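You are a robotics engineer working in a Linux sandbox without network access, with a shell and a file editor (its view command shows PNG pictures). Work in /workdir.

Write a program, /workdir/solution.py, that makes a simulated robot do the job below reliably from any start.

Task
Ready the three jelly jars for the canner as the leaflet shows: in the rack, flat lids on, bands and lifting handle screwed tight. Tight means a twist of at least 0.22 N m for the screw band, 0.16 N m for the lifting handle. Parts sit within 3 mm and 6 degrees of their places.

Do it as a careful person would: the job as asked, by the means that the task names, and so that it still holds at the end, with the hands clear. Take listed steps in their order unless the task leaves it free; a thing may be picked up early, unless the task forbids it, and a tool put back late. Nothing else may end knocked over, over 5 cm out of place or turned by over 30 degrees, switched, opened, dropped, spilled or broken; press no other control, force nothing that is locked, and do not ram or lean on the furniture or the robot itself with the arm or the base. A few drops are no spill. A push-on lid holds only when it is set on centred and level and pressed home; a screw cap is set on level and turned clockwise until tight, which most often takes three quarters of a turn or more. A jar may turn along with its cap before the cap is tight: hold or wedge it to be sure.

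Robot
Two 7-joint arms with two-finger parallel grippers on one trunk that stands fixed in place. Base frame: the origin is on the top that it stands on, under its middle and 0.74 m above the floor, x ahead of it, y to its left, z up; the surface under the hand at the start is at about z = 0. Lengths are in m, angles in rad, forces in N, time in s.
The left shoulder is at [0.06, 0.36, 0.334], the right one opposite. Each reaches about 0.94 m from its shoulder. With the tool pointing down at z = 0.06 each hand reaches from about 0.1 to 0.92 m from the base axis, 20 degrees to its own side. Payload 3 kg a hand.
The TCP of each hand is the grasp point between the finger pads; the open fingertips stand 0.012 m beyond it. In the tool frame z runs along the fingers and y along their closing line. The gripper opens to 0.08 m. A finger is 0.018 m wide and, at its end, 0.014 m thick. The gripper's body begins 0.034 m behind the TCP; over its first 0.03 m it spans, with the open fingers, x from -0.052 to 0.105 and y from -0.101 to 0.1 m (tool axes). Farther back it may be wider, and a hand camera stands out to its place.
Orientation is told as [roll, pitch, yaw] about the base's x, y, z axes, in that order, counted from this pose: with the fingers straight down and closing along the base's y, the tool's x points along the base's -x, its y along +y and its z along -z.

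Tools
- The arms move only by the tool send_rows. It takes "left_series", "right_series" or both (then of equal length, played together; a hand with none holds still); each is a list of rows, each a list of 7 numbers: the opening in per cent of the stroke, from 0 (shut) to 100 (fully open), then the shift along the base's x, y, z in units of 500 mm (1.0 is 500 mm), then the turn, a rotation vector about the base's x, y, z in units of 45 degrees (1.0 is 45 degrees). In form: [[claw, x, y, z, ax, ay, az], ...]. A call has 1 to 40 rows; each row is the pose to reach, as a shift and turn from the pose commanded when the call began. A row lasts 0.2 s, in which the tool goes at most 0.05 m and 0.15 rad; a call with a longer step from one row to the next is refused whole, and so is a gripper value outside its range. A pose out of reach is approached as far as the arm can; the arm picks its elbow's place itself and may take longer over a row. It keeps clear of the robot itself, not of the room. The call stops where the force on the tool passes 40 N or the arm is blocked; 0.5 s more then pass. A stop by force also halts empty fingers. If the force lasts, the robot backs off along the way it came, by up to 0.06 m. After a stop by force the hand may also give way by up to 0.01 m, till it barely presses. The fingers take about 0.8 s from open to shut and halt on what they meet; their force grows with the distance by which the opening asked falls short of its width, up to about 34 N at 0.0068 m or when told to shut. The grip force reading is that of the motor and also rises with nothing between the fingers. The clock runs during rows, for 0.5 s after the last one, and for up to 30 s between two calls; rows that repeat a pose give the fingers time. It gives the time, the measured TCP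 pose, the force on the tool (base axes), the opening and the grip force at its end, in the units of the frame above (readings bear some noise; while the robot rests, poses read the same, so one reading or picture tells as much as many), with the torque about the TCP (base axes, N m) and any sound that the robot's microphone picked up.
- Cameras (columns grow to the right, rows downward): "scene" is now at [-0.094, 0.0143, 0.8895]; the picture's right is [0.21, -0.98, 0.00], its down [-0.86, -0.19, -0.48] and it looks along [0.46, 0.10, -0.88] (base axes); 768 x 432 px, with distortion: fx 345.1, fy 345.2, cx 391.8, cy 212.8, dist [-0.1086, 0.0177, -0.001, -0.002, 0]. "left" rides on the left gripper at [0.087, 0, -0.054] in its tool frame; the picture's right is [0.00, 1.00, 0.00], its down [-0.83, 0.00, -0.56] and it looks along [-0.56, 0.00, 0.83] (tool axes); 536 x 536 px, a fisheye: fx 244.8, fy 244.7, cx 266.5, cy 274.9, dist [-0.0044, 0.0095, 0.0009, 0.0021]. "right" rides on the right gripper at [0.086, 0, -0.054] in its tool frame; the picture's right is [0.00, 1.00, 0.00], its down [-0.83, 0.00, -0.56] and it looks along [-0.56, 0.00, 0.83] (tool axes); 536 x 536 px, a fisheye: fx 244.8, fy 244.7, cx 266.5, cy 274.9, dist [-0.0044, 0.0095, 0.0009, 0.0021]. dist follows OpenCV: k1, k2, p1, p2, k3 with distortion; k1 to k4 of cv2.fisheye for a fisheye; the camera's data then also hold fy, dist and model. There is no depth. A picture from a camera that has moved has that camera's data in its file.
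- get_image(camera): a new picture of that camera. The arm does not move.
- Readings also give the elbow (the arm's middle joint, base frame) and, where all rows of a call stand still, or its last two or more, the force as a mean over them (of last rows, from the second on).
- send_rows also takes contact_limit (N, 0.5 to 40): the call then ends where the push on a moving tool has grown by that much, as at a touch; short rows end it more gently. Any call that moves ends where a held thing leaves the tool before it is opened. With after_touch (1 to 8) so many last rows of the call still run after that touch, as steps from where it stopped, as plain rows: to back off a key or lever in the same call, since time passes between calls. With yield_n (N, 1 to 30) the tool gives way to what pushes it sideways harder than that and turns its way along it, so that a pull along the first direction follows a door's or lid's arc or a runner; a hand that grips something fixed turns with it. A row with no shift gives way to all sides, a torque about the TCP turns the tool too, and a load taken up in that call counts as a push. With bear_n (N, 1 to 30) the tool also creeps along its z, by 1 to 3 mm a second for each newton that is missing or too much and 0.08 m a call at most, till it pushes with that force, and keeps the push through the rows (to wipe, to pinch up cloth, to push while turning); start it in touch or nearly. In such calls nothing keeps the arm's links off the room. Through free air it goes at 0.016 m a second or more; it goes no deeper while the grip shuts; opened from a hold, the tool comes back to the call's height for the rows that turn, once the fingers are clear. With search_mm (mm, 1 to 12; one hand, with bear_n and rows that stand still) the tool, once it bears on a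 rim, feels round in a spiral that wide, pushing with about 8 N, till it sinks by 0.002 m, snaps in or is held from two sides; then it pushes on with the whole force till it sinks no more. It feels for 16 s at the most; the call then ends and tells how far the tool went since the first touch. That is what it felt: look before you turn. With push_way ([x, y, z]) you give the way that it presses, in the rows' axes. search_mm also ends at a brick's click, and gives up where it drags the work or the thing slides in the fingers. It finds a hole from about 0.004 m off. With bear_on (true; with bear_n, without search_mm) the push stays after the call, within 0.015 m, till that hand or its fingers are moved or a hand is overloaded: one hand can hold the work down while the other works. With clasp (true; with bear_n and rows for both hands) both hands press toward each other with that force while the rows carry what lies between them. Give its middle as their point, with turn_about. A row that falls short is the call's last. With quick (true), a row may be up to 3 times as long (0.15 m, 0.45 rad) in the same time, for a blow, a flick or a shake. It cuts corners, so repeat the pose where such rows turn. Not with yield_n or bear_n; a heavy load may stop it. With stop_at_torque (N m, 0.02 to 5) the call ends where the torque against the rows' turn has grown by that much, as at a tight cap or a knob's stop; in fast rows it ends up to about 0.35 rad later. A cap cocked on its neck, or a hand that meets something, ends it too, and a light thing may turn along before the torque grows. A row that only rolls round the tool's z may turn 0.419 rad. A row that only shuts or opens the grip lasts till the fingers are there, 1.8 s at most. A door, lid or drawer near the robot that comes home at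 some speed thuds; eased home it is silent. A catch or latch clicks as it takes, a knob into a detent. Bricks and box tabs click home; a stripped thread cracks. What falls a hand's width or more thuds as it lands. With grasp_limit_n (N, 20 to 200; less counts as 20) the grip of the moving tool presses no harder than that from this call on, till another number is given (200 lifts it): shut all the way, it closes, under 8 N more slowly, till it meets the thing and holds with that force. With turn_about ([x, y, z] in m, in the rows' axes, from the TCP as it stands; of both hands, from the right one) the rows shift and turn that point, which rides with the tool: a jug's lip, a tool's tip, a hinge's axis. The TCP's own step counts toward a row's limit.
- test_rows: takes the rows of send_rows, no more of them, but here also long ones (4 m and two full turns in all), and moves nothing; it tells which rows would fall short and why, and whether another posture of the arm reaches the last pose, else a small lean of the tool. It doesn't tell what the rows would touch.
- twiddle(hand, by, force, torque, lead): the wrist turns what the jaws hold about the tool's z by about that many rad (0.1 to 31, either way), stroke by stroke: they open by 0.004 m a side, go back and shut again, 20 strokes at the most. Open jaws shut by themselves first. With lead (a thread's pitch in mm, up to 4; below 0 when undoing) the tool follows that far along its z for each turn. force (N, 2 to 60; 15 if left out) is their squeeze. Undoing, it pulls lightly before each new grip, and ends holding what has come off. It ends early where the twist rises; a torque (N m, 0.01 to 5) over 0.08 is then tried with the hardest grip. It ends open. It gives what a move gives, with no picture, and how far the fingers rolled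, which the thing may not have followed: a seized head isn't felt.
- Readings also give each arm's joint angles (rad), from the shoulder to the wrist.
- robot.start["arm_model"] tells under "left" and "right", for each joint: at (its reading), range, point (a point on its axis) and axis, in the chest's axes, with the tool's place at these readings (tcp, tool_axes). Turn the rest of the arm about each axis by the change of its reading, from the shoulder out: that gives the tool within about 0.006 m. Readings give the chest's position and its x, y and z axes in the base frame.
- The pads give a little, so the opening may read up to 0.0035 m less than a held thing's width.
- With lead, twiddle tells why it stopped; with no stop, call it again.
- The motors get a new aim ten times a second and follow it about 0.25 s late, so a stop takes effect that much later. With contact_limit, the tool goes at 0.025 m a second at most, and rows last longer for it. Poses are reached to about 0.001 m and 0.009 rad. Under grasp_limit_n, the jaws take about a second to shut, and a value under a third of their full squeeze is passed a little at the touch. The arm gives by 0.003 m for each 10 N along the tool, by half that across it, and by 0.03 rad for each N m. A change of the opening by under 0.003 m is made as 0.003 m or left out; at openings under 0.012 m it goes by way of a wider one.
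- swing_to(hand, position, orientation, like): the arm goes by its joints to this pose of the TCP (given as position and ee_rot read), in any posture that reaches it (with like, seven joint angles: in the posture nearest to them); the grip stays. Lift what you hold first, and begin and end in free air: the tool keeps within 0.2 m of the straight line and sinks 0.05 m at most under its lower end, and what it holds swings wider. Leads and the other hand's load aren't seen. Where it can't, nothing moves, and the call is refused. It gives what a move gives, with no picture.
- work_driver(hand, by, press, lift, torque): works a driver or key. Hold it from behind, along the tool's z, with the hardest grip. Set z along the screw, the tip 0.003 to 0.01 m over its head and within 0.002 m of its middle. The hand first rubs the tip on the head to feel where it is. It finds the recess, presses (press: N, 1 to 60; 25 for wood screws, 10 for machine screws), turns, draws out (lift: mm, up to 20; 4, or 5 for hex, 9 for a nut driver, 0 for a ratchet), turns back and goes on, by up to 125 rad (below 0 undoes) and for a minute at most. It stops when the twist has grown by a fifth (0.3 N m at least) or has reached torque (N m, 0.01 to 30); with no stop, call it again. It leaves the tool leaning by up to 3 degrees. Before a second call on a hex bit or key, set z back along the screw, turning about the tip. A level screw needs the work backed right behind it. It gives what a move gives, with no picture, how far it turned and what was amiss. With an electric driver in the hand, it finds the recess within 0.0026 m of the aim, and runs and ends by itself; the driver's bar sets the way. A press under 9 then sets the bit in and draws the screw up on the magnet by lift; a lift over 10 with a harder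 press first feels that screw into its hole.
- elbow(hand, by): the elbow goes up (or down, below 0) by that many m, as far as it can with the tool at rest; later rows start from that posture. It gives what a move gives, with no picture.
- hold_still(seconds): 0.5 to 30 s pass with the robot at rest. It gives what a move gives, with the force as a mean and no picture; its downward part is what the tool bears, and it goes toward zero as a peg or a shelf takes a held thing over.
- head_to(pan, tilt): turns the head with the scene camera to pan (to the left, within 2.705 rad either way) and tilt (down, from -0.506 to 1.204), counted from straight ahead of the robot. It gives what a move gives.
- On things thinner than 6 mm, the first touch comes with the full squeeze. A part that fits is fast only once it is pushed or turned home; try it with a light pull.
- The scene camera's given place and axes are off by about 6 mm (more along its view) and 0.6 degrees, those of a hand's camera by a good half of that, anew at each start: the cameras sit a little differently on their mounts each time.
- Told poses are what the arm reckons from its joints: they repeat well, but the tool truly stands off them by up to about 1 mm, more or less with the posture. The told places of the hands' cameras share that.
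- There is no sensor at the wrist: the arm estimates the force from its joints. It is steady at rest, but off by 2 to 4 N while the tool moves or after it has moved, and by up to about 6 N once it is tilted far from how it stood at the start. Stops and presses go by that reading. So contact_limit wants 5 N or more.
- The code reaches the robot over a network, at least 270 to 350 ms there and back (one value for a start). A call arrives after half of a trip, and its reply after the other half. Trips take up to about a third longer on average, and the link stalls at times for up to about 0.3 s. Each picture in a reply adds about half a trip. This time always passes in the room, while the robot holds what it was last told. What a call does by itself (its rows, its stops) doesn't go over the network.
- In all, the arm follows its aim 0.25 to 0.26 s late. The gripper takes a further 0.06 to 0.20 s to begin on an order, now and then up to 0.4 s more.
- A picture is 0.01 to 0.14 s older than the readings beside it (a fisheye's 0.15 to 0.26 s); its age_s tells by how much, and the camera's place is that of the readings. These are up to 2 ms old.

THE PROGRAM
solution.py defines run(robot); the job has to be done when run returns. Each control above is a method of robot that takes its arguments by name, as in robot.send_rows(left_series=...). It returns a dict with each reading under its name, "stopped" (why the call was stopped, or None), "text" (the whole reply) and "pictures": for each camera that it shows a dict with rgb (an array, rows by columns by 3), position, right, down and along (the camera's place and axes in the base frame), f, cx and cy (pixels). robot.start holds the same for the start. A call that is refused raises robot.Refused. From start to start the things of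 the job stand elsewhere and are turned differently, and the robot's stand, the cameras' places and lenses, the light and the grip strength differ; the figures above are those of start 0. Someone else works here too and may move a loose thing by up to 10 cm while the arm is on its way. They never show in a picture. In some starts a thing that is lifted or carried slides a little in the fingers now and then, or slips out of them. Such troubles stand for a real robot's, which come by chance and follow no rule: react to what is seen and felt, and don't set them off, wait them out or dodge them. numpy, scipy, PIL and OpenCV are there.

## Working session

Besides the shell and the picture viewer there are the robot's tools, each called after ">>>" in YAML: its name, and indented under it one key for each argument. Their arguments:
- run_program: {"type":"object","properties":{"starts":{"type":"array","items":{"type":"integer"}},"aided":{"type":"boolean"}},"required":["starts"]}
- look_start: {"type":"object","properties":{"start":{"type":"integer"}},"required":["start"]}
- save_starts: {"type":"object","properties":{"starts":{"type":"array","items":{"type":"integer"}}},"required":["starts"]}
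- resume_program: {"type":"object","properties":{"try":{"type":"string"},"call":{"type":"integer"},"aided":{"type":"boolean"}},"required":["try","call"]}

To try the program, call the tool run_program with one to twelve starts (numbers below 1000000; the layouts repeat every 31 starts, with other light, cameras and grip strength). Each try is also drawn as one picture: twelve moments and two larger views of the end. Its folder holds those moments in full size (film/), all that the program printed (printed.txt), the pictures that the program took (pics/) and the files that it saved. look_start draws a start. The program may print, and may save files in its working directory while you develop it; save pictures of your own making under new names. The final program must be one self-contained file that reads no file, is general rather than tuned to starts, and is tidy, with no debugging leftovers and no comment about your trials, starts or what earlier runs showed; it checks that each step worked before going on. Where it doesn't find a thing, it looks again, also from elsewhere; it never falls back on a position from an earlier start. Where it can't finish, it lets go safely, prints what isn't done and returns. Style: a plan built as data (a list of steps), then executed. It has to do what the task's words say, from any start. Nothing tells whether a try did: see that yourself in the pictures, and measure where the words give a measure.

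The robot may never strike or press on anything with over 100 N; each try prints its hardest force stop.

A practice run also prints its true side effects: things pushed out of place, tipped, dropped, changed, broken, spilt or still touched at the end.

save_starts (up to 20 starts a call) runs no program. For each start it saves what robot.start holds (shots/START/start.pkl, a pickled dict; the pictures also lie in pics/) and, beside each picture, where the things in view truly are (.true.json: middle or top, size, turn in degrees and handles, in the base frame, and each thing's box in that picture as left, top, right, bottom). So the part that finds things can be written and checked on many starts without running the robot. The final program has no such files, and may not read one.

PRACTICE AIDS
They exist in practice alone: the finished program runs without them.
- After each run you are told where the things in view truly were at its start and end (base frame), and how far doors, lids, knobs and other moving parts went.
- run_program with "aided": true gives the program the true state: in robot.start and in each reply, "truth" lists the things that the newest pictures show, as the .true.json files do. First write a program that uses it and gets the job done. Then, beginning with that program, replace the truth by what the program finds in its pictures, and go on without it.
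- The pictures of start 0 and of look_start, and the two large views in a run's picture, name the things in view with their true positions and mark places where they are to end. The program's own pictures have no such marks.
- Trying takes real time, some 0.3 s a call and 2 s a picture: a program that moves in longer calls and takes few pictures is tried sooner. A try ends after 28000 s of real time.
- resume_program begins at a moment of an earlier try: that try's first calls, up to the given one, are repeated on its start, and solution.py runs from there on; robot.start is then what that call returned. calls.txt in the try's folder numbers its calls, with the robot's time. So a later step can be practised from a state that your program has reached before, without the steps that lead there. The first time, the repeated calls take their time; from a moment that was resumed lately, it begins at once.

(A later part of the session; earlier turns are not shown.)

```bash
cd /workdir; ls -la . dev dev/src runs; wc -l dev/src/*
```

```text
.:
total 56
drwxr-xr-x  7 agent agent  4096 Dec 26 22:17 .
drwxr-xr-x 22 root  root   4096 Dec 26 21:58 ..
drwxr-xr-x  4 agent agent  4096 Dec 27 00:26 dev
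drwxr-xr-x  2 agent agent  4096 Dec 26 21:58 pics
drwxr-xr-x 25 agent agent  4096 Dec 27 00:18 runs
drwxr-xr-x 33 agent agent  4096 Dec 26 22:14 shots
-rw-r--r--  1 agent agent 25570 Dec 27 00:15 solution.py
drwxr-xr-x  3 agent agent  4096 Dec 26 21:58 start0

dev:
total 16756
drwxr-xr-x 4 agent agent    4096 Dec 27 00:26 .
drwxr-xr-x 7 agent agent    4096 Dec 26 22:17 ..
drwxr-xr-x 2 agent agent    4096 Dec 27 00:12 __pycache__
-rw-r--r-- 1 agent agent 1488296 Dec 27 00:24 a.png
-rw-r--r-- 1 agent agent     678 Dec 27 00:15 build.py
-rw-r--r-- 1 agent agent     891 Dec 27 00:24 cal1.pkl
-rw-r--r-- 1 agent agent     891 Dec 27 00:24 cal18.pkl
-rw-r--r-- 1 agent agent     891 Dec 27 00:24 cal24.pkl
-rw-r--r-- 1 agent agent     891 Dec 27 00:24 cal27.pkl
-rw-r--r-- 1 agent agent     891 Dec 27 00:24 cal3.pkl
-rw-r--r-- 1 agent agent     891 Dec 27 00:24 cal4.pkl
-rw-r--r-- 1 agent agent    1997 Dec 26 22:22 common.py
-rw-r--r-- 1 agent agent    1241 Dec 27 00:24 data.py
-rw-r--r-- 1 agent agent    1752 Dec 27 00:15 fake.py
-rw-r--r-- 1 agent agent   10540 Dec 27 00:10 kin.py
-rw-r--r-- 1 agent agent   43670 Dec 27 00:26 lib.py
-rw-r--r-- 1 agent agent     844 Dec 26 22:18 mont.py
-rw-r--r-- 1 agent agent     364 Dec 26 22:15 sheet.py
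-rw-r--r-- 1 agent agent 2908312 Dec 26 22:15 sheet0.png
-rw-r--r-- 1 agent agent 3000138 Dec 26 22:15 sheet12.png
-rw-r--r-- 1 agent agent 2935416 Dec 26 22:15 sheet18.png
-rw-r--r-- 1 agent agent 3062379 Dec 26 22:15 sheet24.png
-rw-r--r-- 1 agent agent  543184 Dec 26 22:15 sheet30.png
-rw-r--r-- 1 agent agent 3067407 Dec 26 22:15 sheet6.png
drwxr-xr-x 2 agent agent    4096 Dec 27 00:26 src
-rw-r--r-- 1 agent agent    2466 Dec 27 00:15 survey.py
-rw-r--r-- 1 agent agent    1165 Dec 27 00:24 t1.py
-rw-r--r-- 1 agent agent    1409 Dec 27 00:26 t2.py
-rw-r--r-- 1 agent agent    2613 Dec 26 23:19 xlib.py

dev/src:
total 80
drwxr-xr-x 2 agent agent 4096 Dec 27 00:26 .
drwxr-xr-x 4 agent agent 4096 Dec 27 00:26 ..
-rw-r--r-- 1 agent agent  256 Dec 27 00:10 00_head.py
-rw-r--r-- 1 agent agent  266 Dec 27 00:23 05_const.py
-rw-r--r-- 1 agent agent 4185 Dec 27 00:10 10_geometry.py
-rw-r--r-- 1 agent agent 6099 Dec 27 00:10 20_arm.py
-rw-r--r-- 1 agent agent 6386 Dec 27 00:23 30_camera.py
-rw-r--r-- 1 agent agent 6954 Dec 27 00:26 32_fit.py
-rw-r--r-- 1 agent agent 3973 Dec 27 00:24 34_rack.py
-rw-r--r-- 1 agent agent 4944 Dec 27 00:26 36_things.py
-rw-r--r-- 1 agent agent  770 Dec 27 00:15 40_world.py
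-rw-r--r-- 1 agent agent 9565 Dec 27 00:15 50_hand.py
-rw-r--r-- 1 agent agent  274 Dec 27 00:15 devlog.py

runs:
total 100
drwxr-xr-x 25 agent agent 4096 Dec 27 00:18 .
drwxr-xr-x  7 agent agent 4096 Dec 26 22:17 ..
drwxr-xr-x  4 agent agent 4096 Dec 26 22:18 003_start0
drwxr-xr-x  4 agent agent 4096 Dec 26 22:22 004_start0
drwxr-xr-x  4 agent agent 4096 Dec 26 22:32 005_start0
drwxr-xr-x  4 agent agent 4096 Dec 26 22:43 006_start0
drwxr-xr-x  4 agent agent 4096 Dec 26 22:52 007_start0
drwxr-xr-x  4 agent agent 4096 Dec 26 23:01 008_start0
drwxr-xr-x  4 agent agent 4096 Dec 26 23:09 009_start0
drwxr-xr-x  4 agent agent 4096 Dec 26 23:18 010_start0
drwxr-xr-x  3 agent agent 4096 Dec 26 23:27 011_start0
drwxr-xr-x  3 agent agent 4096 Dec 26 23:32 012_start0
drwxr-xr-x  4 agent agent 4096 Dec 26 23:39 013_start0
drwxr-xr-x  4 agent agent 4096 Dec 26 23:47 014_start0
drwxr-xr-x  4 agent agent 4096 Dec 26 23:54 015_start0
drwxr-xr-x  4 agent agent 4096 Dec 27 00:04 016_start0
drwxr-xr-x  4 agent agent 4096 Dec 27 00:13 017_start1
drwxr-xr-x  4 agent agent 4096 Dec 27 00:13 017_start4
drwxr-xr-x  4 agent agent 4096 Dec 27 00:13 017_start5
drwxr-xr-x  4 agent agent 4096 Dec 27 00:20 018_start1
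drwxr-xr-x  4 agent agent 4096 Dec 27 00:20 018_start18
drwxr-xr-x  4 agent agent 4096 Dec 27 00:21 018_start24
drwxr-xr-x  4 agent agent 4096 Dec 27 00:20 018_start27
drwxr-xr-x  4 agent agent 4096 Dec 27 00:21 018_start3
drwxr-xr-x  4 agent agent 4096 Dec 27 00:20 018_start4
    8 dev/src/00_head.py
    7 dev/src/05_const.py
  113 dev/src/10_geometry.py
  107 dev/src/20_arm.py
  125 dev/src/30_camera.py
  123 dev/src/32_fit.py
   72 dev/src/34_rack.py
  121 dev/src/36_things.py
   16 dev/src/40_world.py
  183 dev/src/50_hand.py
    7 dev/src/devlog.py
  882 total
```

```bash
cd /workdir; cat dev/src/00_head.py dev/src/05_const.py dev/src/10_geometry.py dev/src/20_arm.py
```

```text
"""Ready three jelly jars for the canner: into the rack, lids on, bands and lifting handle tight."""

import cv2
import numpy as np
from scipy.optimize import least_squares
from scipy.spatial import ConvexHull
from scipy.spatial.transform import Rotation

# --------------------------------------------------------------------------- sizes (m)

STROKE = 0.08
ROW_SHIFT, ROW_TURN = 0.5, np.pi / 4.0
FELT_CHROMA = (-0.08, -0.33)
RACK_RADIUS, RACK_FLOOR, CUP_SPREAD, CUP_RIM, HOLE_SPREAD = 0.086, 0.003, 0.052, 0.026, 0.016

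# --------------------------------------------------------------------------- geometry

X, Y, Z = np.eye(3)
TOOL_DOWN = np.diag([-1.0, 1.0, -1.0])


def unit(v):
    v = np.asarray(v, float)
    return v / (np.linalg.norm(v, axis=-1, keepdims=True) + 1e-12)


def angle_between(a, b):
    return np.arccos(np.clip(np.sum(unit(a) * unit(b), -1), -1.0, 1.0))


def frame(position=(0.0, 0.0, 0.0), axes=np.eye(3)):
    """Homogeneous transform(s) from a position and a matrix whose columns are the axes."""
    position, axes = np.asarray(position, float), np.asarray(axes, float)
    out = np.zeros(np.broadcast_shapes(position.shape[:-1], axes.shape[:-2]) + (4, 4))
    out[..., :3, :3], out[..., :3, 3], out[..., 3, 3] = axes, position, 1.0
    return out


def inverse(pose):
    back = np.swapaxes(pose[..., :3, :3], -1, -2)
    return frame(-(back @ pose[..., :3, 3:])[..., 0], back)


def carry(pose, points):
    """Points (n, 3) of a frame, or of a stack of frames, in the parent frame."""
    return np.asarray(points, float) @ np.swapaxes(pose[..., :3, :3], -1, -2) + pose[..., None, :3, 3]


def spin(axis, angle, through=(0.0, 0.0, 0.0)):
    """Transform(s) that turn by angle about the line through a point along a unit axis."""
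    x, y, z = axis
    cross = np.array([[0.0, -z, y], [z, 0.0, -x], [-y, x, 0.0]])
    angle = np.asarray(angle, float)[..., None, None]
    axes = np.eye(3) + np.sin(angle) * cross + (1.0 - np.cos(angle)) * (cross @ cross)
    through = np.asarray(through, float)
    return frame(through - axes @ through, axes)


def shifted(pose, by):
    return frame(by) @ pose


def along(position, axis):
    """The frame at a position whose z is the given axis, turned as little as possible."""
    axis = unit(axis)
    hinge = np.cross(Z, axis)
    hinge = unit(hinge) if np.linalg.norm(hinge) > 1e-9 else X
    return shifted(spin(hinge, angle_between(Z, axis)), position)


def twist(start, goal):
    """Shift and rotation vector, in the parent's axes, that lead from one pose to another."""
    return goal[:3, 3] - start[:3, 3], Rotation.from_matrix(goal[:3, :3] @ start[:3, :3].T).as_rotvec()


def nudge(change):
    """The transform of six numbers: a shift and a rotation vector."""
    return frame(change[:3], Rotation.from_rotvec(change[3:]).as_matrix())


def ring(radius, height, count):
    angle = np.linspace(0.0, 2.0 * np.pi, count, endpoint=False)
    return np.stack([radius * np.cos(angle), radius * np.sin(angle), np.full(count, height)], -1)


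def grid(*axes):
    return np.stack(np.meshgrid(*axes, indexing="ij"), -1).reshape(-1, len(axes))


class Solid:
    """A box (three half sizes) or a cylinder along z (radius and half height), with rounded edges."""

    def __init__(self, pose, half, rounding=0.0):
        self.pose, self.half, self.rounding = pose, np.asarray(half, float), rounding
        self.bound = np.linalg.norm(self.half) + rounding

    def distance(self, points):
        local = np.abs((points - self.pose[:3, 3]) @ self.pose[:3, :3])
        if len(self.half) == 2:
            local = np.stack([np.hypot(local[..., 0], local[..., 1]), local[..., 2]], -1)
        local = local - self.half
        outside = np.sqrt(np.sum(np.maximum(local, 0.0) ** 2, -1))
        return outside + np.minimum(local.max(-1), 0.0) - self.rounding


def block(low, high):
    low, high = np.asarray(low, float), np.asarray(high, float)
    return Solid(frame((low + high) / 2.0), (high - low) / 2.0)


def capsule(a, b, radius):
    return Solid(along((a + b) / 2.0, b - a), (0.0, np.linalg.norm(b - a) / 2.0), radius)


def clearance(points, solids, radii=0.0, most=0.08):
    """Least distance (up to most) of each set of balls, points[..., ball, xyz], from the solids."""
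    least = np.full(points.shape[:-2], most)
    if least.size:
        flat = points.reshape(-1, 3)
        low, high = flat.min(0), flat.max(0)
        reach = most + np.max(radii)
        for solid in solids:
            centre = solid.pose[:3, 3]
            if np.linalg.norm(centre - np.clip(centre, low, high)) < solid.bound + reach:
                least = np.minimum(least, (solid.distance(points) - radii).min(-1))
    return least


# --------------------------------------------------------------------------- the arm's model

def turn_between(axis, a, b):
    """Angle about a unit axis that takes the vector(s) a to b."""
    return np.arctan2(np.cross(a, b) @ axis, np.sum(a * b, -1) - (a @ axis) * (b @ axis))


def two_turns(outer, inner, a, b):
    """Both angle pairs about two square axes, inner first, that take a to b (nan where none does)."""
    on_outer, on_inner = b @ outer, a @ inner
    rest = np.sum(a * a, -1) - on_outer ** 2 - on_inner ** 2
    side = np.sqrt(np.where(rest >= 0.0, rest, np.nan)) * np.array([[1.0], [-1.0]])
    middle = on_outer[:, None] * outer + on_inner[:, None] * inner + side[..., None] * np.cross(outer, inner)
    return turn_between(outer, middle, b).ravel(), turn_between(inner, a, middle).ravel()


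def hand_points(opening):
    """Points on the fingers and on the gripper's body with its camera, in the tool frame."""
    fingers = [(x, side * (opening / 2.0 + out), z)
               for z, thick in ((0.012, 0.014), (0.0, 0.015), (-0.012, 0.02), (-0.024, 0.027))
               for x in (-0.009, 0.0, 0.009) for out in (0.0, thick) for side in (-1.0, 1.0)]
    body = grid((-0.03, 0.0, 0.03), np.linspace(-0.1, 0.1, 11), (-0.034,))
    walls = grid((-0.032, 0.032), np.linspace(-0.1, 0.1, 7), (-0.065, -0.1))
    box = grid((-0.053,), (-0.025, 0.0, 0.025), (-0.046, -0.07, -0.095))
    camera = grid((0.06, 0.085, 0.105), (-0.018, 0.018), (-0.034, -0.08))
    return np.vstack([fingers, body, walls, box, camera])


class Chain:
    """Kinematics of one arm, with balls that cover its links."""

    def __init__(self, model, chest):
        axis, point = unit(model["axis"]), np.array(model["point"]) + chest
        tool = frame(np.array(model["tcp"]) + chest, Rotation.from_matrix(np.transpose(model["tool_axes"])).as_matrix())
        for j in range(6, -1, -1):
            back = spin(axis[j], -model["at"][j], point[j])
            axis[j + 1:], point[j + 1:], tool = axis[j + 1:] @ back[:3, :3].T, carry(back, point[j + 1:]), back @ tool
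        self.axis, self.point, self.tool = axis, point, tool
        self.low, self.high = np.array(model["range"]).T
        self.shoulder, upper, elbow, self.wrist = point[0], point[2], point[3], point[5]
        fore = self.wrist + axis[4] * ((elbow - self.wrist) @ axis[4])
        flange, palm = carry(tool, [(0.0, 0.0, -0.27), (0.0, 0.0, -0.12)])
        self.bones = [(2, (self.shoulder + upper) / 2.0, upper, 0.065),
                      (3, elbow - 0.06 * axis[3], elbow + 0.06 * axis[3], 0.065),
                      (4, fore + 0.15 * (self.wrist - fore), fore + 0.75 * (self.wrist - fore), 0.065),
                      (4, self.wrist - 0.07 * axis[5], self.wrist + 0.07 * axis[5], 0.055),
                      (6, flange, palm, 0.047)]
        self.radii = np.repeat([bone[3] for bone in self.bones], 4)

    def links(self, q):
        poses = [spin(self.axis[0], q[..., 0], self.point[0])]
        for j in range(1, 7):
            poses.append(poses[-1] @ spin(self.axis[j], q[..., j], self.point[j]))
        return poses

    def place(self, q):
        """Tool pose(s) and the centres of the links' balls at the joint angles q."""
        links = self.links(q)
        balls = [carry(links[j], np.linspace(a, b, 4)) for j, a, b, _ in self.bones]
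        return links[6] @ self.tool, np.concatenate(balls, -2)

    def column(self):
        """The fixed foot and the shoulder."""
        foot = self.shoulder * (1.0, 1.0, 0.0)
        return [block(foot + (-0.15, -0.09, 0.0), foot + (0.0, 0.09, 0.13)),
                Solid(frame(foot), (0.07, 0.2)),
                capsule(foot + 0.26 * Z, self.shoulder, 0.1)]

    def solids(self, q):
        """The whole arm as an obstacle."""
        tool, balls = self.place(q)
        limbs = [capsule(balls[4 * i], balls[4 * i + 3], bone[3]) for i, bone in enumerate(self.bones)]
        hand = [Solid(tool @ frame((0.0, 0.0, -0.045)), (0.032, 0.1, 0.057)),
                Solid(tool @ frame((0.026, 0.0, -0.065)), (0.08, 0.025, 0.032))]
        return self.column() + limbs + hand

    def margin(self, q):
        return np.minimum(q - self.low, self.high - q).min(-1)

    def postures(self, poses, last=None):
        """All postures that reach the poses, for a set of angles of the last joint: (pose index, q)."""
        axis, point = self.axis, self.point
        if last is None:
            last = np.linspace(self.low[6] + 0.12, self.high[6] - 0.12, 48)
        last = np.broadcast_to(last, (len(poses), np.shape(last)[-1]))
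        index, q7 = np.repeat(np.arange(len(poses)), last.shape[1]), last.ravel()
        sixth = (poses @ inverse(self.tool))[index] @ spin(axis[6], -q7, point[6])
        shoulder = carry(inverse(sixth), [self.shoulder])[:, 0] - self.wrist
        upper, fore = self.shoulder - point[3], self.wrist - point[3]
        cosine = (upper @ upper + fore @ fore - np.sum(shoulder ** 2, -1)) / (
            2.0 * np.linalg.norm(upper) * np.linalg.norm(fore))
        q4 = turn_between(axis[3], fore, upper) - np.arccos(np.where(np.abs(cosine) < 1.0, cosine, np.nan))
        q4 = np.mod(q4, 2.0 * np.pi)
        keep = (q4 > self.low[3]) & (q4 < self.high[3])
        index, q4, q7, sixth, shoulder = index[keep], q4[keep], q7[keep], sixth[keep], shoulder[keep]
        bent = carry(spin(axis[3], -q4, point[3]), [self.shoulder])[:, 0] - self.wrist
        q5, q6 = two_turns(axis[4], axis[5], shoulder, bent)
        index, q4, q7, sixth = np.tile(index, 2), np.tile(q4, 2), np.tile(q7, 2), np.tile(sixth, (2, 1, 1))
        third = (sixth @ spin(axis[5], -q6) @ spin(axis[4], -q5) @ spin(axis[3], -q4))[:, :3, :3]
        q1, q2 = two_turns(axis[0], axis[1], np.tile(axis[2], (len(third), 1)), third @ axis[2])
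        rest = (spin(axis[1], -q2) @ spin(axis[0], -q1))[:, :3, :3] @ np.tile(third, (2, 1, 1))
        q3 = turn_between(axis[2], axis[1], rest @ axis[1])
        q = np.stack([q1, q2, q3, *(np.tile(v, 2) for v in (q4, q5, q6, q7))], -1)
        keep = self.margin(q) > 0.0
        return np.tile(index, 2)[keep], q[keep]
```

```bash
cd /workdir; cat dev/src/30_camera.py dev/src/32_fit.py
```

```text
# --------------------------------------------------------------------------- cameras

def camera_pose(picture):
    axes = np.transpose([picture["right"], picture["down"], picture["along"]])
    return frame(picture["position"], Rotation.from_matrix(axes).as_matrix())


def sample(image, pixels):
    """Values of an image between its pixels."""
    flat = np.asarray(pixels, np.float32).reshape(-1, 2)
    padded = np.pad(flat, ((0, -len(flat) % 512 or 512), (0, 0))).reshape(-1, 512, 2)
    values = cv2.remap(image, padded, None, cv2.INTER_LINEAR, borderMode=cv2.BORDER_REPLICATE)
    return values.reshape(-1, *image.shape[2:])[:len(flat)].reshape(*np.shape(pixels)[:-1], *image.shape[2:])


def blur(image, sigma):
    return cv2.GaussianBlur(np.asarray(image, np.float32), (0, 0), sigma)


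def ramp(value, low, high):
    return np.clip((value - low) / (high - low), 0.0, 1.0)


class View:
    """A picture with its lens and pose, its colours sorted by material, and what the gripper hides."""

    def __init__(self, picture, pose=None, tool=None, opening=STROKE, felt=None):
        self.pose = camera_pose(picture) if pose is None else pose
        self.tool = tool
        self.focal = np.array([picture["f"], picture["fy"]])
        self.middle = np.array([picture["cx"], picture["cy"]])
        self.dist, self.fisheye = np.asarray(picture["dist"], float), picture["model"] == "fisheye"
        self.rgb = blur(picture["rgb"], 0.7)
        self.free = self.free_mask(opening)
        self.sort_colours(felt)

    @property
    def eye(self):
        return self.pose[:3, 3]

    def project(self, points):
        """Pixels of points in the base frame; those behind the lens fall outside the picture."""
        local, k = (points - self.eye) @ self.pose[:3, :3], self.dist
        if self.fisheye:
            off = np.hypot(local[..., 0], local[..., 1]) + 1e-12
            angle = np.arctan2(off, local[..., 2])
            bent = angle * np.polyval([*k[::-1], 1.0], angle ** 2)
            return local[..., :2] * (bent / off)[..., None] * self.focal + self.middle
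        x, y = np.moveaxis(local[..., :2] / np.maximum(local[..., 2:], 1e-6), -1, 0)
        r2 = x * x + y * y
        gain = np.polyval([k[4], k[1], k[0], 1.0], r2)
        flat = np.stack([x * gain + 2 * k[2] * x * y + k[3] * (r2 + 2 * x * x),
                         y * gain + k[2] * (r2 + 2 * y * y) + 2 * k[3] * x * y], -1)
        return np.clip(flat, -9.0, 9.0) * self.focal + self.middle

    def free_mask(self, opening):
        """One where the picture shows the room, zero at its rim and on the gripper."""
        free = np.zeros(self.rgb.shape[:2], np.uint8)
        if self.fisheye:
            cv2.circle(free, tuple(np.round(self.middle).astype(int).tolist()), len(free) // 2 - 10, 1, -1)
        else:
            free[:] = 1
        if self.tool is not None:
            parts = [grid((-0.032, 0.033), (y, y + 0.025), (-0.1, -0.033)) for y in np.arange(-0.15, 0.15, 0.025)]
            for side in (-1.0, 1.0):
                inner = opening / 2.0 - 0.001
                parts += [grid((-0.01, 0.01), side * (inner + np.array([0.0, 0.017])), (-0.012, 0.013)),
                          grid((-0.012, 0.012), side * (inner + np.array([0.004, 0.028])), (-0.034, -0.008))]
            for part in parts:
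                cv2.fillConvexPoly(free, cv2.convexHull(self.project(carry(self.tool, part)).astype(np.int32)), 0)
        return cv2.erode(free, np.ones((7, 7), np.uint8), borderValue=0).astype(np.float32)

    def sort_colours(self, felt):
        """Maps from 0 to 1 for each material, by its colour against that of the table's felt."""
        light = np.log(blur(self.rgb, 0.8) + 6.0)
        chroma = light[..., (0, 2)] - light[..., 1:2]
        if felt is None:
            pixels = self.project(grid(np.linspace(0.15, 0.55, 30), np.linspace(-0.5, 0.5, 70), (0.0,)))
            table = sample(chroma, pixels)[sample(self.free, pixels) > 0.5]
            felt = np.median(table[table[:, 0] < np.percentile(table[:, 0], 20) + 0.08], 0)
        self.felt = felt
        self.rgb = self.rgb * np.exp([FELT_CHROMA[0] - felt[0], 0.0, FELT_CHROMA[1] - felt[1]]).astype(np.float32)
        red, blue = np.moveaxis(chroma - felt, -1, 0).astype(np.float32)
        jelly = ramp(red, 0.42, 0.7) * ramp(red + blue, 0.45, 0.7)
        gold = ramp(-blue, 0.35, 0.6) * ramp(-red - blue, -0.1, 0.15)
        grey = ramp(red + blue, 0.1, 0.25) * ramp(blue - 0.25 * red, -0.16, -0.04) * (1.0 - ramp(red, 0.4, 0.55))
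        wood = ramp(red, 0.15, 0.3) * ramp(0.25 * red - blue, 0.08, 0.2) * (1.0 - np.maximum(jelly, gold))
        self.maps = {"jelly": jelly, "gold": gold, "grey": grey, "wood": wood, "light": light[..., 1],
                     "felt": 1.0 - ramp(red, 0.07, 0.17)}

    def read(self, name, points):
        """A map's values at points in the base frame, and whether the picture shows them."""
        pixels = self.project(points)
        return sample(self.maps[name], pixels), sample(self.free, pixels)


def seen(views, name, points):
    """A map's mean over the views that show each point; zero where none does."""
    values, shown = np.swapaxes([view.read(name, points) for view in views], 0, 1)
    return (values * shown).sum(0) / np.maximum(shown.sum(0), 0.5)


def sheet(low, high, height, step):
    """A level grid of points, as an image whose rows go along x and whose columns go along y."""
    xs, ys = np.arange(low[0], high[0], step), np.arange(low[1], high[1], step)
    return grid(xs, ys, (height,)).reshape(len(xs), len(ys), 3)


def ring_mean(image, inner, outer, step):
    """Around each point of a sheet, the mean between two radii."""
    span = np.arange(-int(outer / step), int(outer / step) + 1) * step
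    radius = np.hypot(span[:, None], span)
    kernel = ((radius >= inner) & (radius <= outer)).astype(np.float32)
    return cv2.filter2D(np.asarray(image, np.float32), -1, kernel / kernel.sum(), borderType=cv2.BORDER_CONSTANT)


def peaks(score, points, count, apart, least=-np.inf):
    """The points with the highest scores, no two of them close together."""
    score, points, found = score.ravel().copy(), points.reshape(-1, 3), []
    while len(found) < count and score.max() > least:
        found.append(points[np.argmax(score)])
        score[np.linalg.norm(points - found[-1], axis=1) < apart] = -np.inf
    return found


# --------------------------------------------------------------------------- fitting outlines

def circle_edge(radius, height, facing=1.0, count=48):
    """Points of a circle about z, with the way (out or in) in which the seen surface ends."""
    return ring(radius, height, count), ring(facing, 0.0, count)


def join(*edges):
    return tuple(np.vstack(part) for part in zip(*edges))


def silhouette(profile, eye, spacing=0.003):
    """Outline of a turned shape (radius and height, from the bottom up) as seen from a point."""
    profile = np.asarray(profile, float)
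    start, end = profile[:-1], profile[1:]
    normal = unit((end - start)[:, ::-1] * (1.0, -1.0))
    cosine = (np.sum(normal * start, 1) - normal[:, 1] * eye[2]) / (normal[:, 0] * np.hypot(*eye[:2]) + 1e-12)
    limit = np.arccos(np.clip(cosine, -1.0, 1.0))
    share = lambda length: (np.arange(round(length / spacing)) + 0.5)[:, None] / max(round(length / spacing), 1)
    rows = []
    for k in range(len(start)):
        if abs(cosine[k]) < 1.0:
            a, b = np.r_[start[k], limit[k], normal[k]], np.r_[end[k], limit[k], normal[k]]
            rows.append(a + share(np.linalg.norm(b - a)) * (b - a))
        if k:
            a, b = np.r_[start[k], limit[k - 1], normal[k - 1]], np.r_[start[k], limit[k], normal[k]]
            rows.append(a + share(start[k, 0] * abs(limit[k] - limit[k - 1])) * (b - a))
    rows = np.vstack(rows)
    radius, height, angle, out, up = np.vstack([rows, rows * (1, 1, -1, 1, 1)]).T
    way = np.stack([np.cos(angle + np.arctan2(eye[1], eye[0])), np.sin(angle + np.arctan2(eye[1], eye[0])), 0 * angle], -1)
    points, rough = way * radius[:, None] + height[:, None] * Z, way * out[:, None] + up[:, None] * Z
    sight, around = unit(eye - points), np.cross(Z, way)
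    across = np.cross(around, sight)
    on_face = np.abs(np.sum(rough * sight, 1)) < 1e-6
    normals = unit(np.where(on_face[:, None], rough, across * np.sign(np.sum(across * rough, 1))[:, None]))
    ray = points[:, None] + sight[:, None] * np.linspace(-0.05, 0.05, 26)[:, None]
    inside = np.hypot(ray[..., 0], ray[..., 1]) < np.interp(ray[..., 2], profile[:, 1], profile[:, 0]) - 0.0005
    return points[~inside.any(1)], normals[~inside.any(1)]


def hidden(points, eye, solids):
    """Which points lie behind one of the solids."""
    if not len(points):
        return np.zeros(0, bool)
    depth = np.linspace(0.0, 1.0, 25)[1:, None] ** 2
    return clearance(points[:, None] + (eye - points)[:, None] * depth, solids, most=0.002) < 0.0


def free_motions(pose, shifts=(X, Y, Z), turns=None):
    """The small motions that a fit may use, about the pose's own origin; it may tip unless told otherwise."""
    turns = pose[:3, :2].T if turns is None else turns
    return np.array([[*way, 0, 0, 0] for way in shifts] + [[0, 0, 0, *(25.0 * np.asarray(way))] for way in turns], float)


def moved(pose, change):
    return frame(pose[:3, 3] + change[:3], nudge(change)[:3, :3] @ pose[:3, :3])


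def find_edges(view, shape, pose, reach, hiders):
    """For the outline points that a view shows: points, pixels, pixel normals, offsets to edges, strengths."""
    points, normals = shape.outline(carry(inverse(pose), [view.eye])[0])
    points, normals = carry(pose, points), normals @ pose[:3, :3].T
    keep = (sample(view.free, view.project(points)) > 0.5) & ~hidden(points, view.eye, hiders)
    points, normals = points[keep], normals[keep]
    pixels = view.project(points)
    across = unit(view.project(points + 1e-4 * normals) - pixels)
    span = max(reach * view.focal[0] / np.linalg.norm(pose[:3, 3] - view.eye), 1.5)
    offsets = np.arange(-np.ceil(span) - 1.5, np.ceil(span) + 2.0, 0.5)
    line = sample(view.rgb, pixels[:, None] + offsets[:, None] * across[:, None])
    strength, offsets = shape.contrast(line[:, :-4], line[:, 4:]), offsets[2:-2]
    crest = (strength[:, 1:-1] >= strength[:, :-2]) & (strength[:, 1:-1] > strength[:, 2:])
    worth = np.maximum(strength[:, 1:-1], 0.0) ** 0.5 * crest * np.exp(-0.7 * (offsets[1:-1] / span) ** 2)
    rows, best = np.arange(len(points)), np.argmax(worth, 1) + 1
    before, top, after = (strength[rows, best + k] for k in (-1, 0, 1))
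    fine = np.clip(0.25 * (before - after) / np.minimum(before - 2.0 * top + after, -1e-9), -0.25, 0.25)
    return points, pixels, across, offsets[best] + fine, np.clip(top, 0.0, 1.0) * (worth[rows, best - 1] > 0.0)


def fit(views, shape, pose, reaches=(0.008, 0.005, 0.003, 0.002, 0.0015), motions=free_motions, hiders=()):
    """Moves a shape onto the edges in the views. Gives its pose and the share of its outline that fits."""
    for reach in reaches:
        ways, slopes, offsets, weights = motions(pose), [], [], []
        for view in views:
            points, pixels, across, offset, strength = find_edges(view, shape, pose, reach, hiders)
            steps = ways[:, None, :3] + np.cross(ways[:, None, 3:], points - pose[:3, 3])
            slopes.append(np.sum((view.project(points + 1e-5 * steps) - pixels) * across, -1).T / 1e-5)
            offsets.append(offset)
            weights.append(strength)
        slopes, offsets, weights = np.vstack(slopes), np.concatenate(offsets), np.concatenate(weights)
        change = np.zeros(len(ways))
        for slack in 250.0 * reach * np.array([3.0, 2.0, 1.5, 1.2, 1.2]):
            weight = weights / (1.0 + ((offsets - slopes @ change) / max(slack, 0.6)) ** 2)
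            normal = (slopes.T * weight) @ slopes + np.eye(len(ways)) / 0.002 ** 2
            change = np.linalg.solve(normal, (slopes.T * weight) @ offsets)
        pose = moved(pose, change @ ways)
    return pose, agreement(views, shape, pose, hiders)


def agreement(views, shape, pose, hiders=()):
    """The share of a shape's outline that lies on edges; low as well where little of it shows."""
    offsets, strengths = np.hstack([find_edges(view, shape, pose, 0.0015, hiders)[3:] for view in views])
    return np.sum(strengths * np.exp(-0.5 * (offsets / 0.9) ** 2)) / max(len(offsets), 25)


def best_fit(views, shape, poses, keep=3, **options):
    """The best fit from several first guesses."""
    rough = sorted((fit(views, shape, pose, (0.009, 0.006, 0.004), **options) for pose in poses), key=lambda f: -f[1])
    return max((fit(views, shape, pose, (0.004, 0.003, 0.002, 0.0015), **options) for pose, _ in rough[:keep]),
               key=lambda f: f[1])


def step_of(weights, full, floor=12.0):
    """Contrast: how far a mix of red, green and blue falls from inside to outside, against the brightness."""
    return lambda inner, outer: (inner - outer) @ np.float32(weights) / (full * ((inner + outer).mean(-1) / 2.0 + floor))


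def any_step(inner, outer):
    """Contrast of any change in brightness or, counting more, in colour."""
    change = np.log((inner + 8.0) / (outer + 8.0))
    light = change.mean(-1)
    return np.sqrt(np.minimum(light ** 2, 0.05 + 0.1 * light ** 2) + 8.0 * np.var(change, -1)) / 0.2
```

```bash
cd /workdir; cat dev/src/34_rack.py dev/src/36_things.py
```

```text
# --------------------------------------------------------------------------- finding the rack

CUPS = ring(CUP_SPREAD, RACK_FLOOR, 3)
HOLES = CUPS[:, None] + carry(spin(Z, np.pi / 2.0), np.vstack([np.zeros(3), ring(HOLE_SPREAD, 0.0, 6)]))


def level_pose(x, y, yaw):
    return shifted(spin(Z, yaw), (x, y, 0.0))


def spot_rack(views, low=(0.1, -0.55), high=(0.65, 0.55)):
    """The middle of the disc that has felt round it and none on it, with how well it stands out."""
    step = 0.003
    points = sheet(low, high, RACK_FLOOR, step)
    felt = seen(views, "felt", points)
    metal = seen(views, "grey", points) + seen(views, "jelly", points)
    score = (ring_mean(metal - felt, 0.0, RACK_RADIUS - 0.003, step)
             + ring_mean(felt - metal, RACK_RADIUS + 0.003, RACK_RADIUS + 0.02, step)) / 2.0
    return peaks(score, points, 1, 0.0)[0] * (1.0, 1.0, 0.0), score.max()


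def find_holes(view, middle, cups=(0, 1, 2), yaws=np.radians(np.arange(-60.0, 60.0, 3.0)), reach=0.03):
    """The rack's rough pose by the holes in the given cups, which holes were found, and their pixels."""
    step, half = 0.0005, 0.082 + reach
    points = sheet(middle - half, middle + half, RACK_FLOOR, step)
    light, shown = view.read("light", points)
    dark = np.clip(blur(light, 0.004 / step) - blur(light, 0.0016 / step), -0.3, 0.3) * shown
    index = lambda spots: tuple(np.moveaxis(np.round((spots[..., :2] - points[0, 0, :2]) / step).astype(int), -1, 0))
    shifts = lambda most, by: grid(*[np.arange(-most, most + 1e-9, by)] * 2, (0.0,))
    poses = (frame(middle + shifts(reach, 0.002))[:, None] @ spin(Z, yaws)).reshape(-1, 4, 4)
    loose = cv2.dilate(dark, np.ones((7, 7), np.uint8))
    pose = poses[np.argmax(loose[index(carry(poses, HOLES[list(cups)].reshape(-1, 3)))].sum(1))]
    found, spots = [], []
    for holes in HOLES[list(cups)]:
        tries = carry(pose, holes) + shifts(0.005, step)[:, None]
        for hole, row, column in zip(holes, *index(tries[np.argmax(dark[index(tries)].sum(1))])):
            patch = np.s_[row - 7:row + 8, column - 7:column + 8]
            top = np.unravel_index(np.argmax(dark[patch]), (15, 15))
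            sight = view.eye - points[row, column]
            at_rim = points[row, column] + sight * (CUP_RIM - RACK_FLOOR) / sight[2] - carry(pose, holes)[0]
            whole = shown[patch].min() > 0.5 and np.hypot(*at_rim[:2]) < 0.026
            if whole and dark[patch].max() > 0.05 and 2 < min(top) and max(top) < 12:
                weight = np.maximum(dark[patch] - 0.6 * dark[patch].max(), 0.0)
                found.append(hole)
                spots.append(np.tensordot(weight, points[patch], 2) / weight.sum())
    return pose, np.reshape(found, (-1, 3)), view.project(np.reshape(spots, (-1, 3)))


def calibrate(views, mount, middle):
    """The camera's true place on the tool and the rack's pose, from several views of the empty rack."""
    sightings = [(view, *find_holes(view, middle)) for view in views]
    sightings = [sighting for sighting in sightings if len(sighting[2]) >= 12]
    if len(sightings) < 2:
        return None
    first = sightings[0][1]
    yaw = np.arctan2(first[1, 0], first[0, 0])

    def misses(x):
        out = [x[:3] / 0.01, x[3:6] / 0.01]
        for view, pose, holes, pixels in sightings:
            thirds = np.round(turn_between(Z, first[:3, 0], pose[:3, 0]) / (2.0 * np.pi / 3.0))
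            view.pose = view.tool @ mount @ nudge(x[:6])
            out.append((view.project(carry(level_pose(*x[6:8], x[8] + thirds * 2.0 * np.pi / 3.0), holes)) - pixels).ravel())
        return np.concatenate(out)

    fit = least_squares(misses, [0, 0, 0, 0, 0, 0, *first[:2, 3], yaw], loss="soft_l1", f_scale=0.5, x_scale=0.01)
    log("calibrate", fit.x, "rms", np.sqrt(np.mean(misses(fit.x)[6:] ** 2)), [len(s[2]) for s in sightings])  # dev
    if np.median(np.abs(misses(fit.x))) > 1.0:
        return None
    return mount @ nudge(fit.x[:6]), level_pose(*fit.x[6:])


# --------------------------------------------------------------------------- the things and how they look

def leaning(tilt, count):
    """Axes that lean by tilt degrees, all round."""
    return list(ring(np.sin(np.radians(tilt)), np.cos(np.radians(tilt)), count))


class Kind:
    """A turned part: its frame lies in its middle, with z toward the end that belongs on top."""

    name = ""
    parts = ()                # cylinders that make it up: radius, bottom, top
    contrast = None
    least_fit = 0.5

    @property
    def bottom(self):
        return self.parts[0][1]

    def solids(self, pose):
        return [Solid(pose @ frame((low + high) / 2.0 * Z), (radius, (high - low) / 2.0))
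                for radius, low, high in self.parts]

    def points(self):
        return np.vstack([ring(radius, height, 12) for radius, low, high in self.parts
                          for height in np.linspace(low, high, int((high - low) / 0.02) + 2)])

    def fit(self, views, poses, **options):
        return best_fit(views, self, poses, **options)


class Jar(Kind):
    name = "jar"
    parts = ((0.027, -0.031, 0.016), (0.0225, 0.016, 0.031))
    jelly = ((0.0, -0.028), (0.0215, -0.028), (0.024, -0.0255), (0.024, 0.0115), (0.0197, 0.018), (0.0197, 0.0235),
             (0.0, 0.0235))
    contrast = staticmethod(step_of((0.65, -1.0, 0.3), 0.12))

    def outline(self, eye):
        return silhouette(self.jelly, eye)

    def guesses(self, views, low, high):
        points = sheet(low, high, 0.035, 0.003)
        score = ring_mean(seen(views, "jelly", points), 0.0, 0.024, 0.003)
        return [[along(spot, axis) for axis in [Z] + leaning(25, 4) + leaning(90, 8)]
                for spot in peaks(score, points, 5, 0.04, 0.35)]

    def fit(self, views, poses, **options):
        """The jelly narrows toward the mouth; both ways round are tried."""
        found = best_fit(views, self, poses, **options)
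        flipped = fit(views, self, found[0] @ spin(X, np.pi, -0.002 * Z), (0.004, 0.003, 0.002, 0.0015), **options)
        log("     jar ways", found[1], flipped[1])  # dev
        return max(found, flipped, key=lambda f: f[1] + 0.03 * f[0][2, 2])


class Lid(Kind):
    name = "lid"
    parts = ((0.0245, -0.0025, 0.0025),)
    contrast = staticmethod(step_of((0.15, 0.75, -1.6), 0.2))

    def outline(self, eye):
        return silhouette(((0.0, -0.0015), (0.0245, -0.0015), (0.0245, 0.002), (0.0, 0.002)), eye)

    def guesses(self, views, low, high):
        found = []
        for height in (0.03, 0.008):
            points = sheet(low, high, height, 0.003)
            gold = seen(views, "gold", points)
            score = ring_mean(gold, 0.0, 0.023, 0.003) - 2.0 * ring_mean(gold, 0.028, 0.04, 0.003)
            found += [[frame(spot)] for spot in peaks(score, points, 4, 0.04, 0.3)]
        return found


class Band(Kind):
    name = "band"
    parts = ((0.028, -0.0075, 0.0075),)
    contrast = staticmethod(step_of((-0.3, 0.0, 1.0), 0.15))

    def outline(self, eye):
        return join(circle_edge(0.0272, 0.007), circle_edge(0.0185, 0.007, -1.0, 36))

    def guesses(self, views, low, high):
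        points = sheet(low, high, 0.024, 0.002)
        grey = seen(views, "grey", points)
        score = (ring_mean(grey, 0.018, 0.027, 0.002) - 0.5 * ring_mean(grey, 0.0, 0.012, 0.002)
                 - ring_mean(grey, 0.033, 0.04, 0.002))
        return [[along(spot - 0.007 * axis, axis) for axis in [Z] + leaning(20, 6)]
                for spot in peaks(score, points, 6, 0.035, 0.15)]


class Handle(Kind):
    name = "handle"
    parts = ((0.0065, -0.06, 0.038), (0.017, 0.038, 0.06))
    shape = ((0.0, -0.06), (0.006, -0.06), (0.006, 0.038), (0.013, 0.0381), (0.0165, 0.042), (0.0165, 0.056),
             (0.013, 0.06), (0.0, 0.06))
    contrast = staticmethod(any_step)

    def outline(self, eye):
        return silhouette(self.shape, eye)

    def guesses(self, views, low, high):
        step = 0.002
        points = sheet(low, high, 0.017, step)
        grey = seen(views, "grey", points).astype(np.float32)
        offsets, ways = sheet((-0.06, -0.06), (0.061, 0.061), 0.0, step), ring(1.0, 0.0, 48)[:24]
        scores = []
        for way in ways:
            within, aside = np.abs(offsets @ way) < 0.056, np.abs(offsets @ np.cross(Z, way))
            tube, flanks = within & (aside < 0.006), within & (aside > 0.012) & (aside < 0.02)
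            scores.append(cv2.filter2D(grey, -1, (tube / tube.sum() - 0.7 * flanks / flanks.sum()).astype(np.float32)))
        found = []
        for spot in peaks(np.max(scores, 0), points, 4, 0.03, 0.1):
            way = ways[np.argmax(np.array(scores)[:, np.all(points == spot, -1)])]
            found.append([along(spot + slide * way, side * way + 0.1 * Z)
                          for side in (-1.0, 1.0) for slide in (-0.018, -0.006, 0.006, 0.018)])
        return found


JAR, LID, BAND, HANDLE = Jar(), Lid(), Band(), Handle()
```

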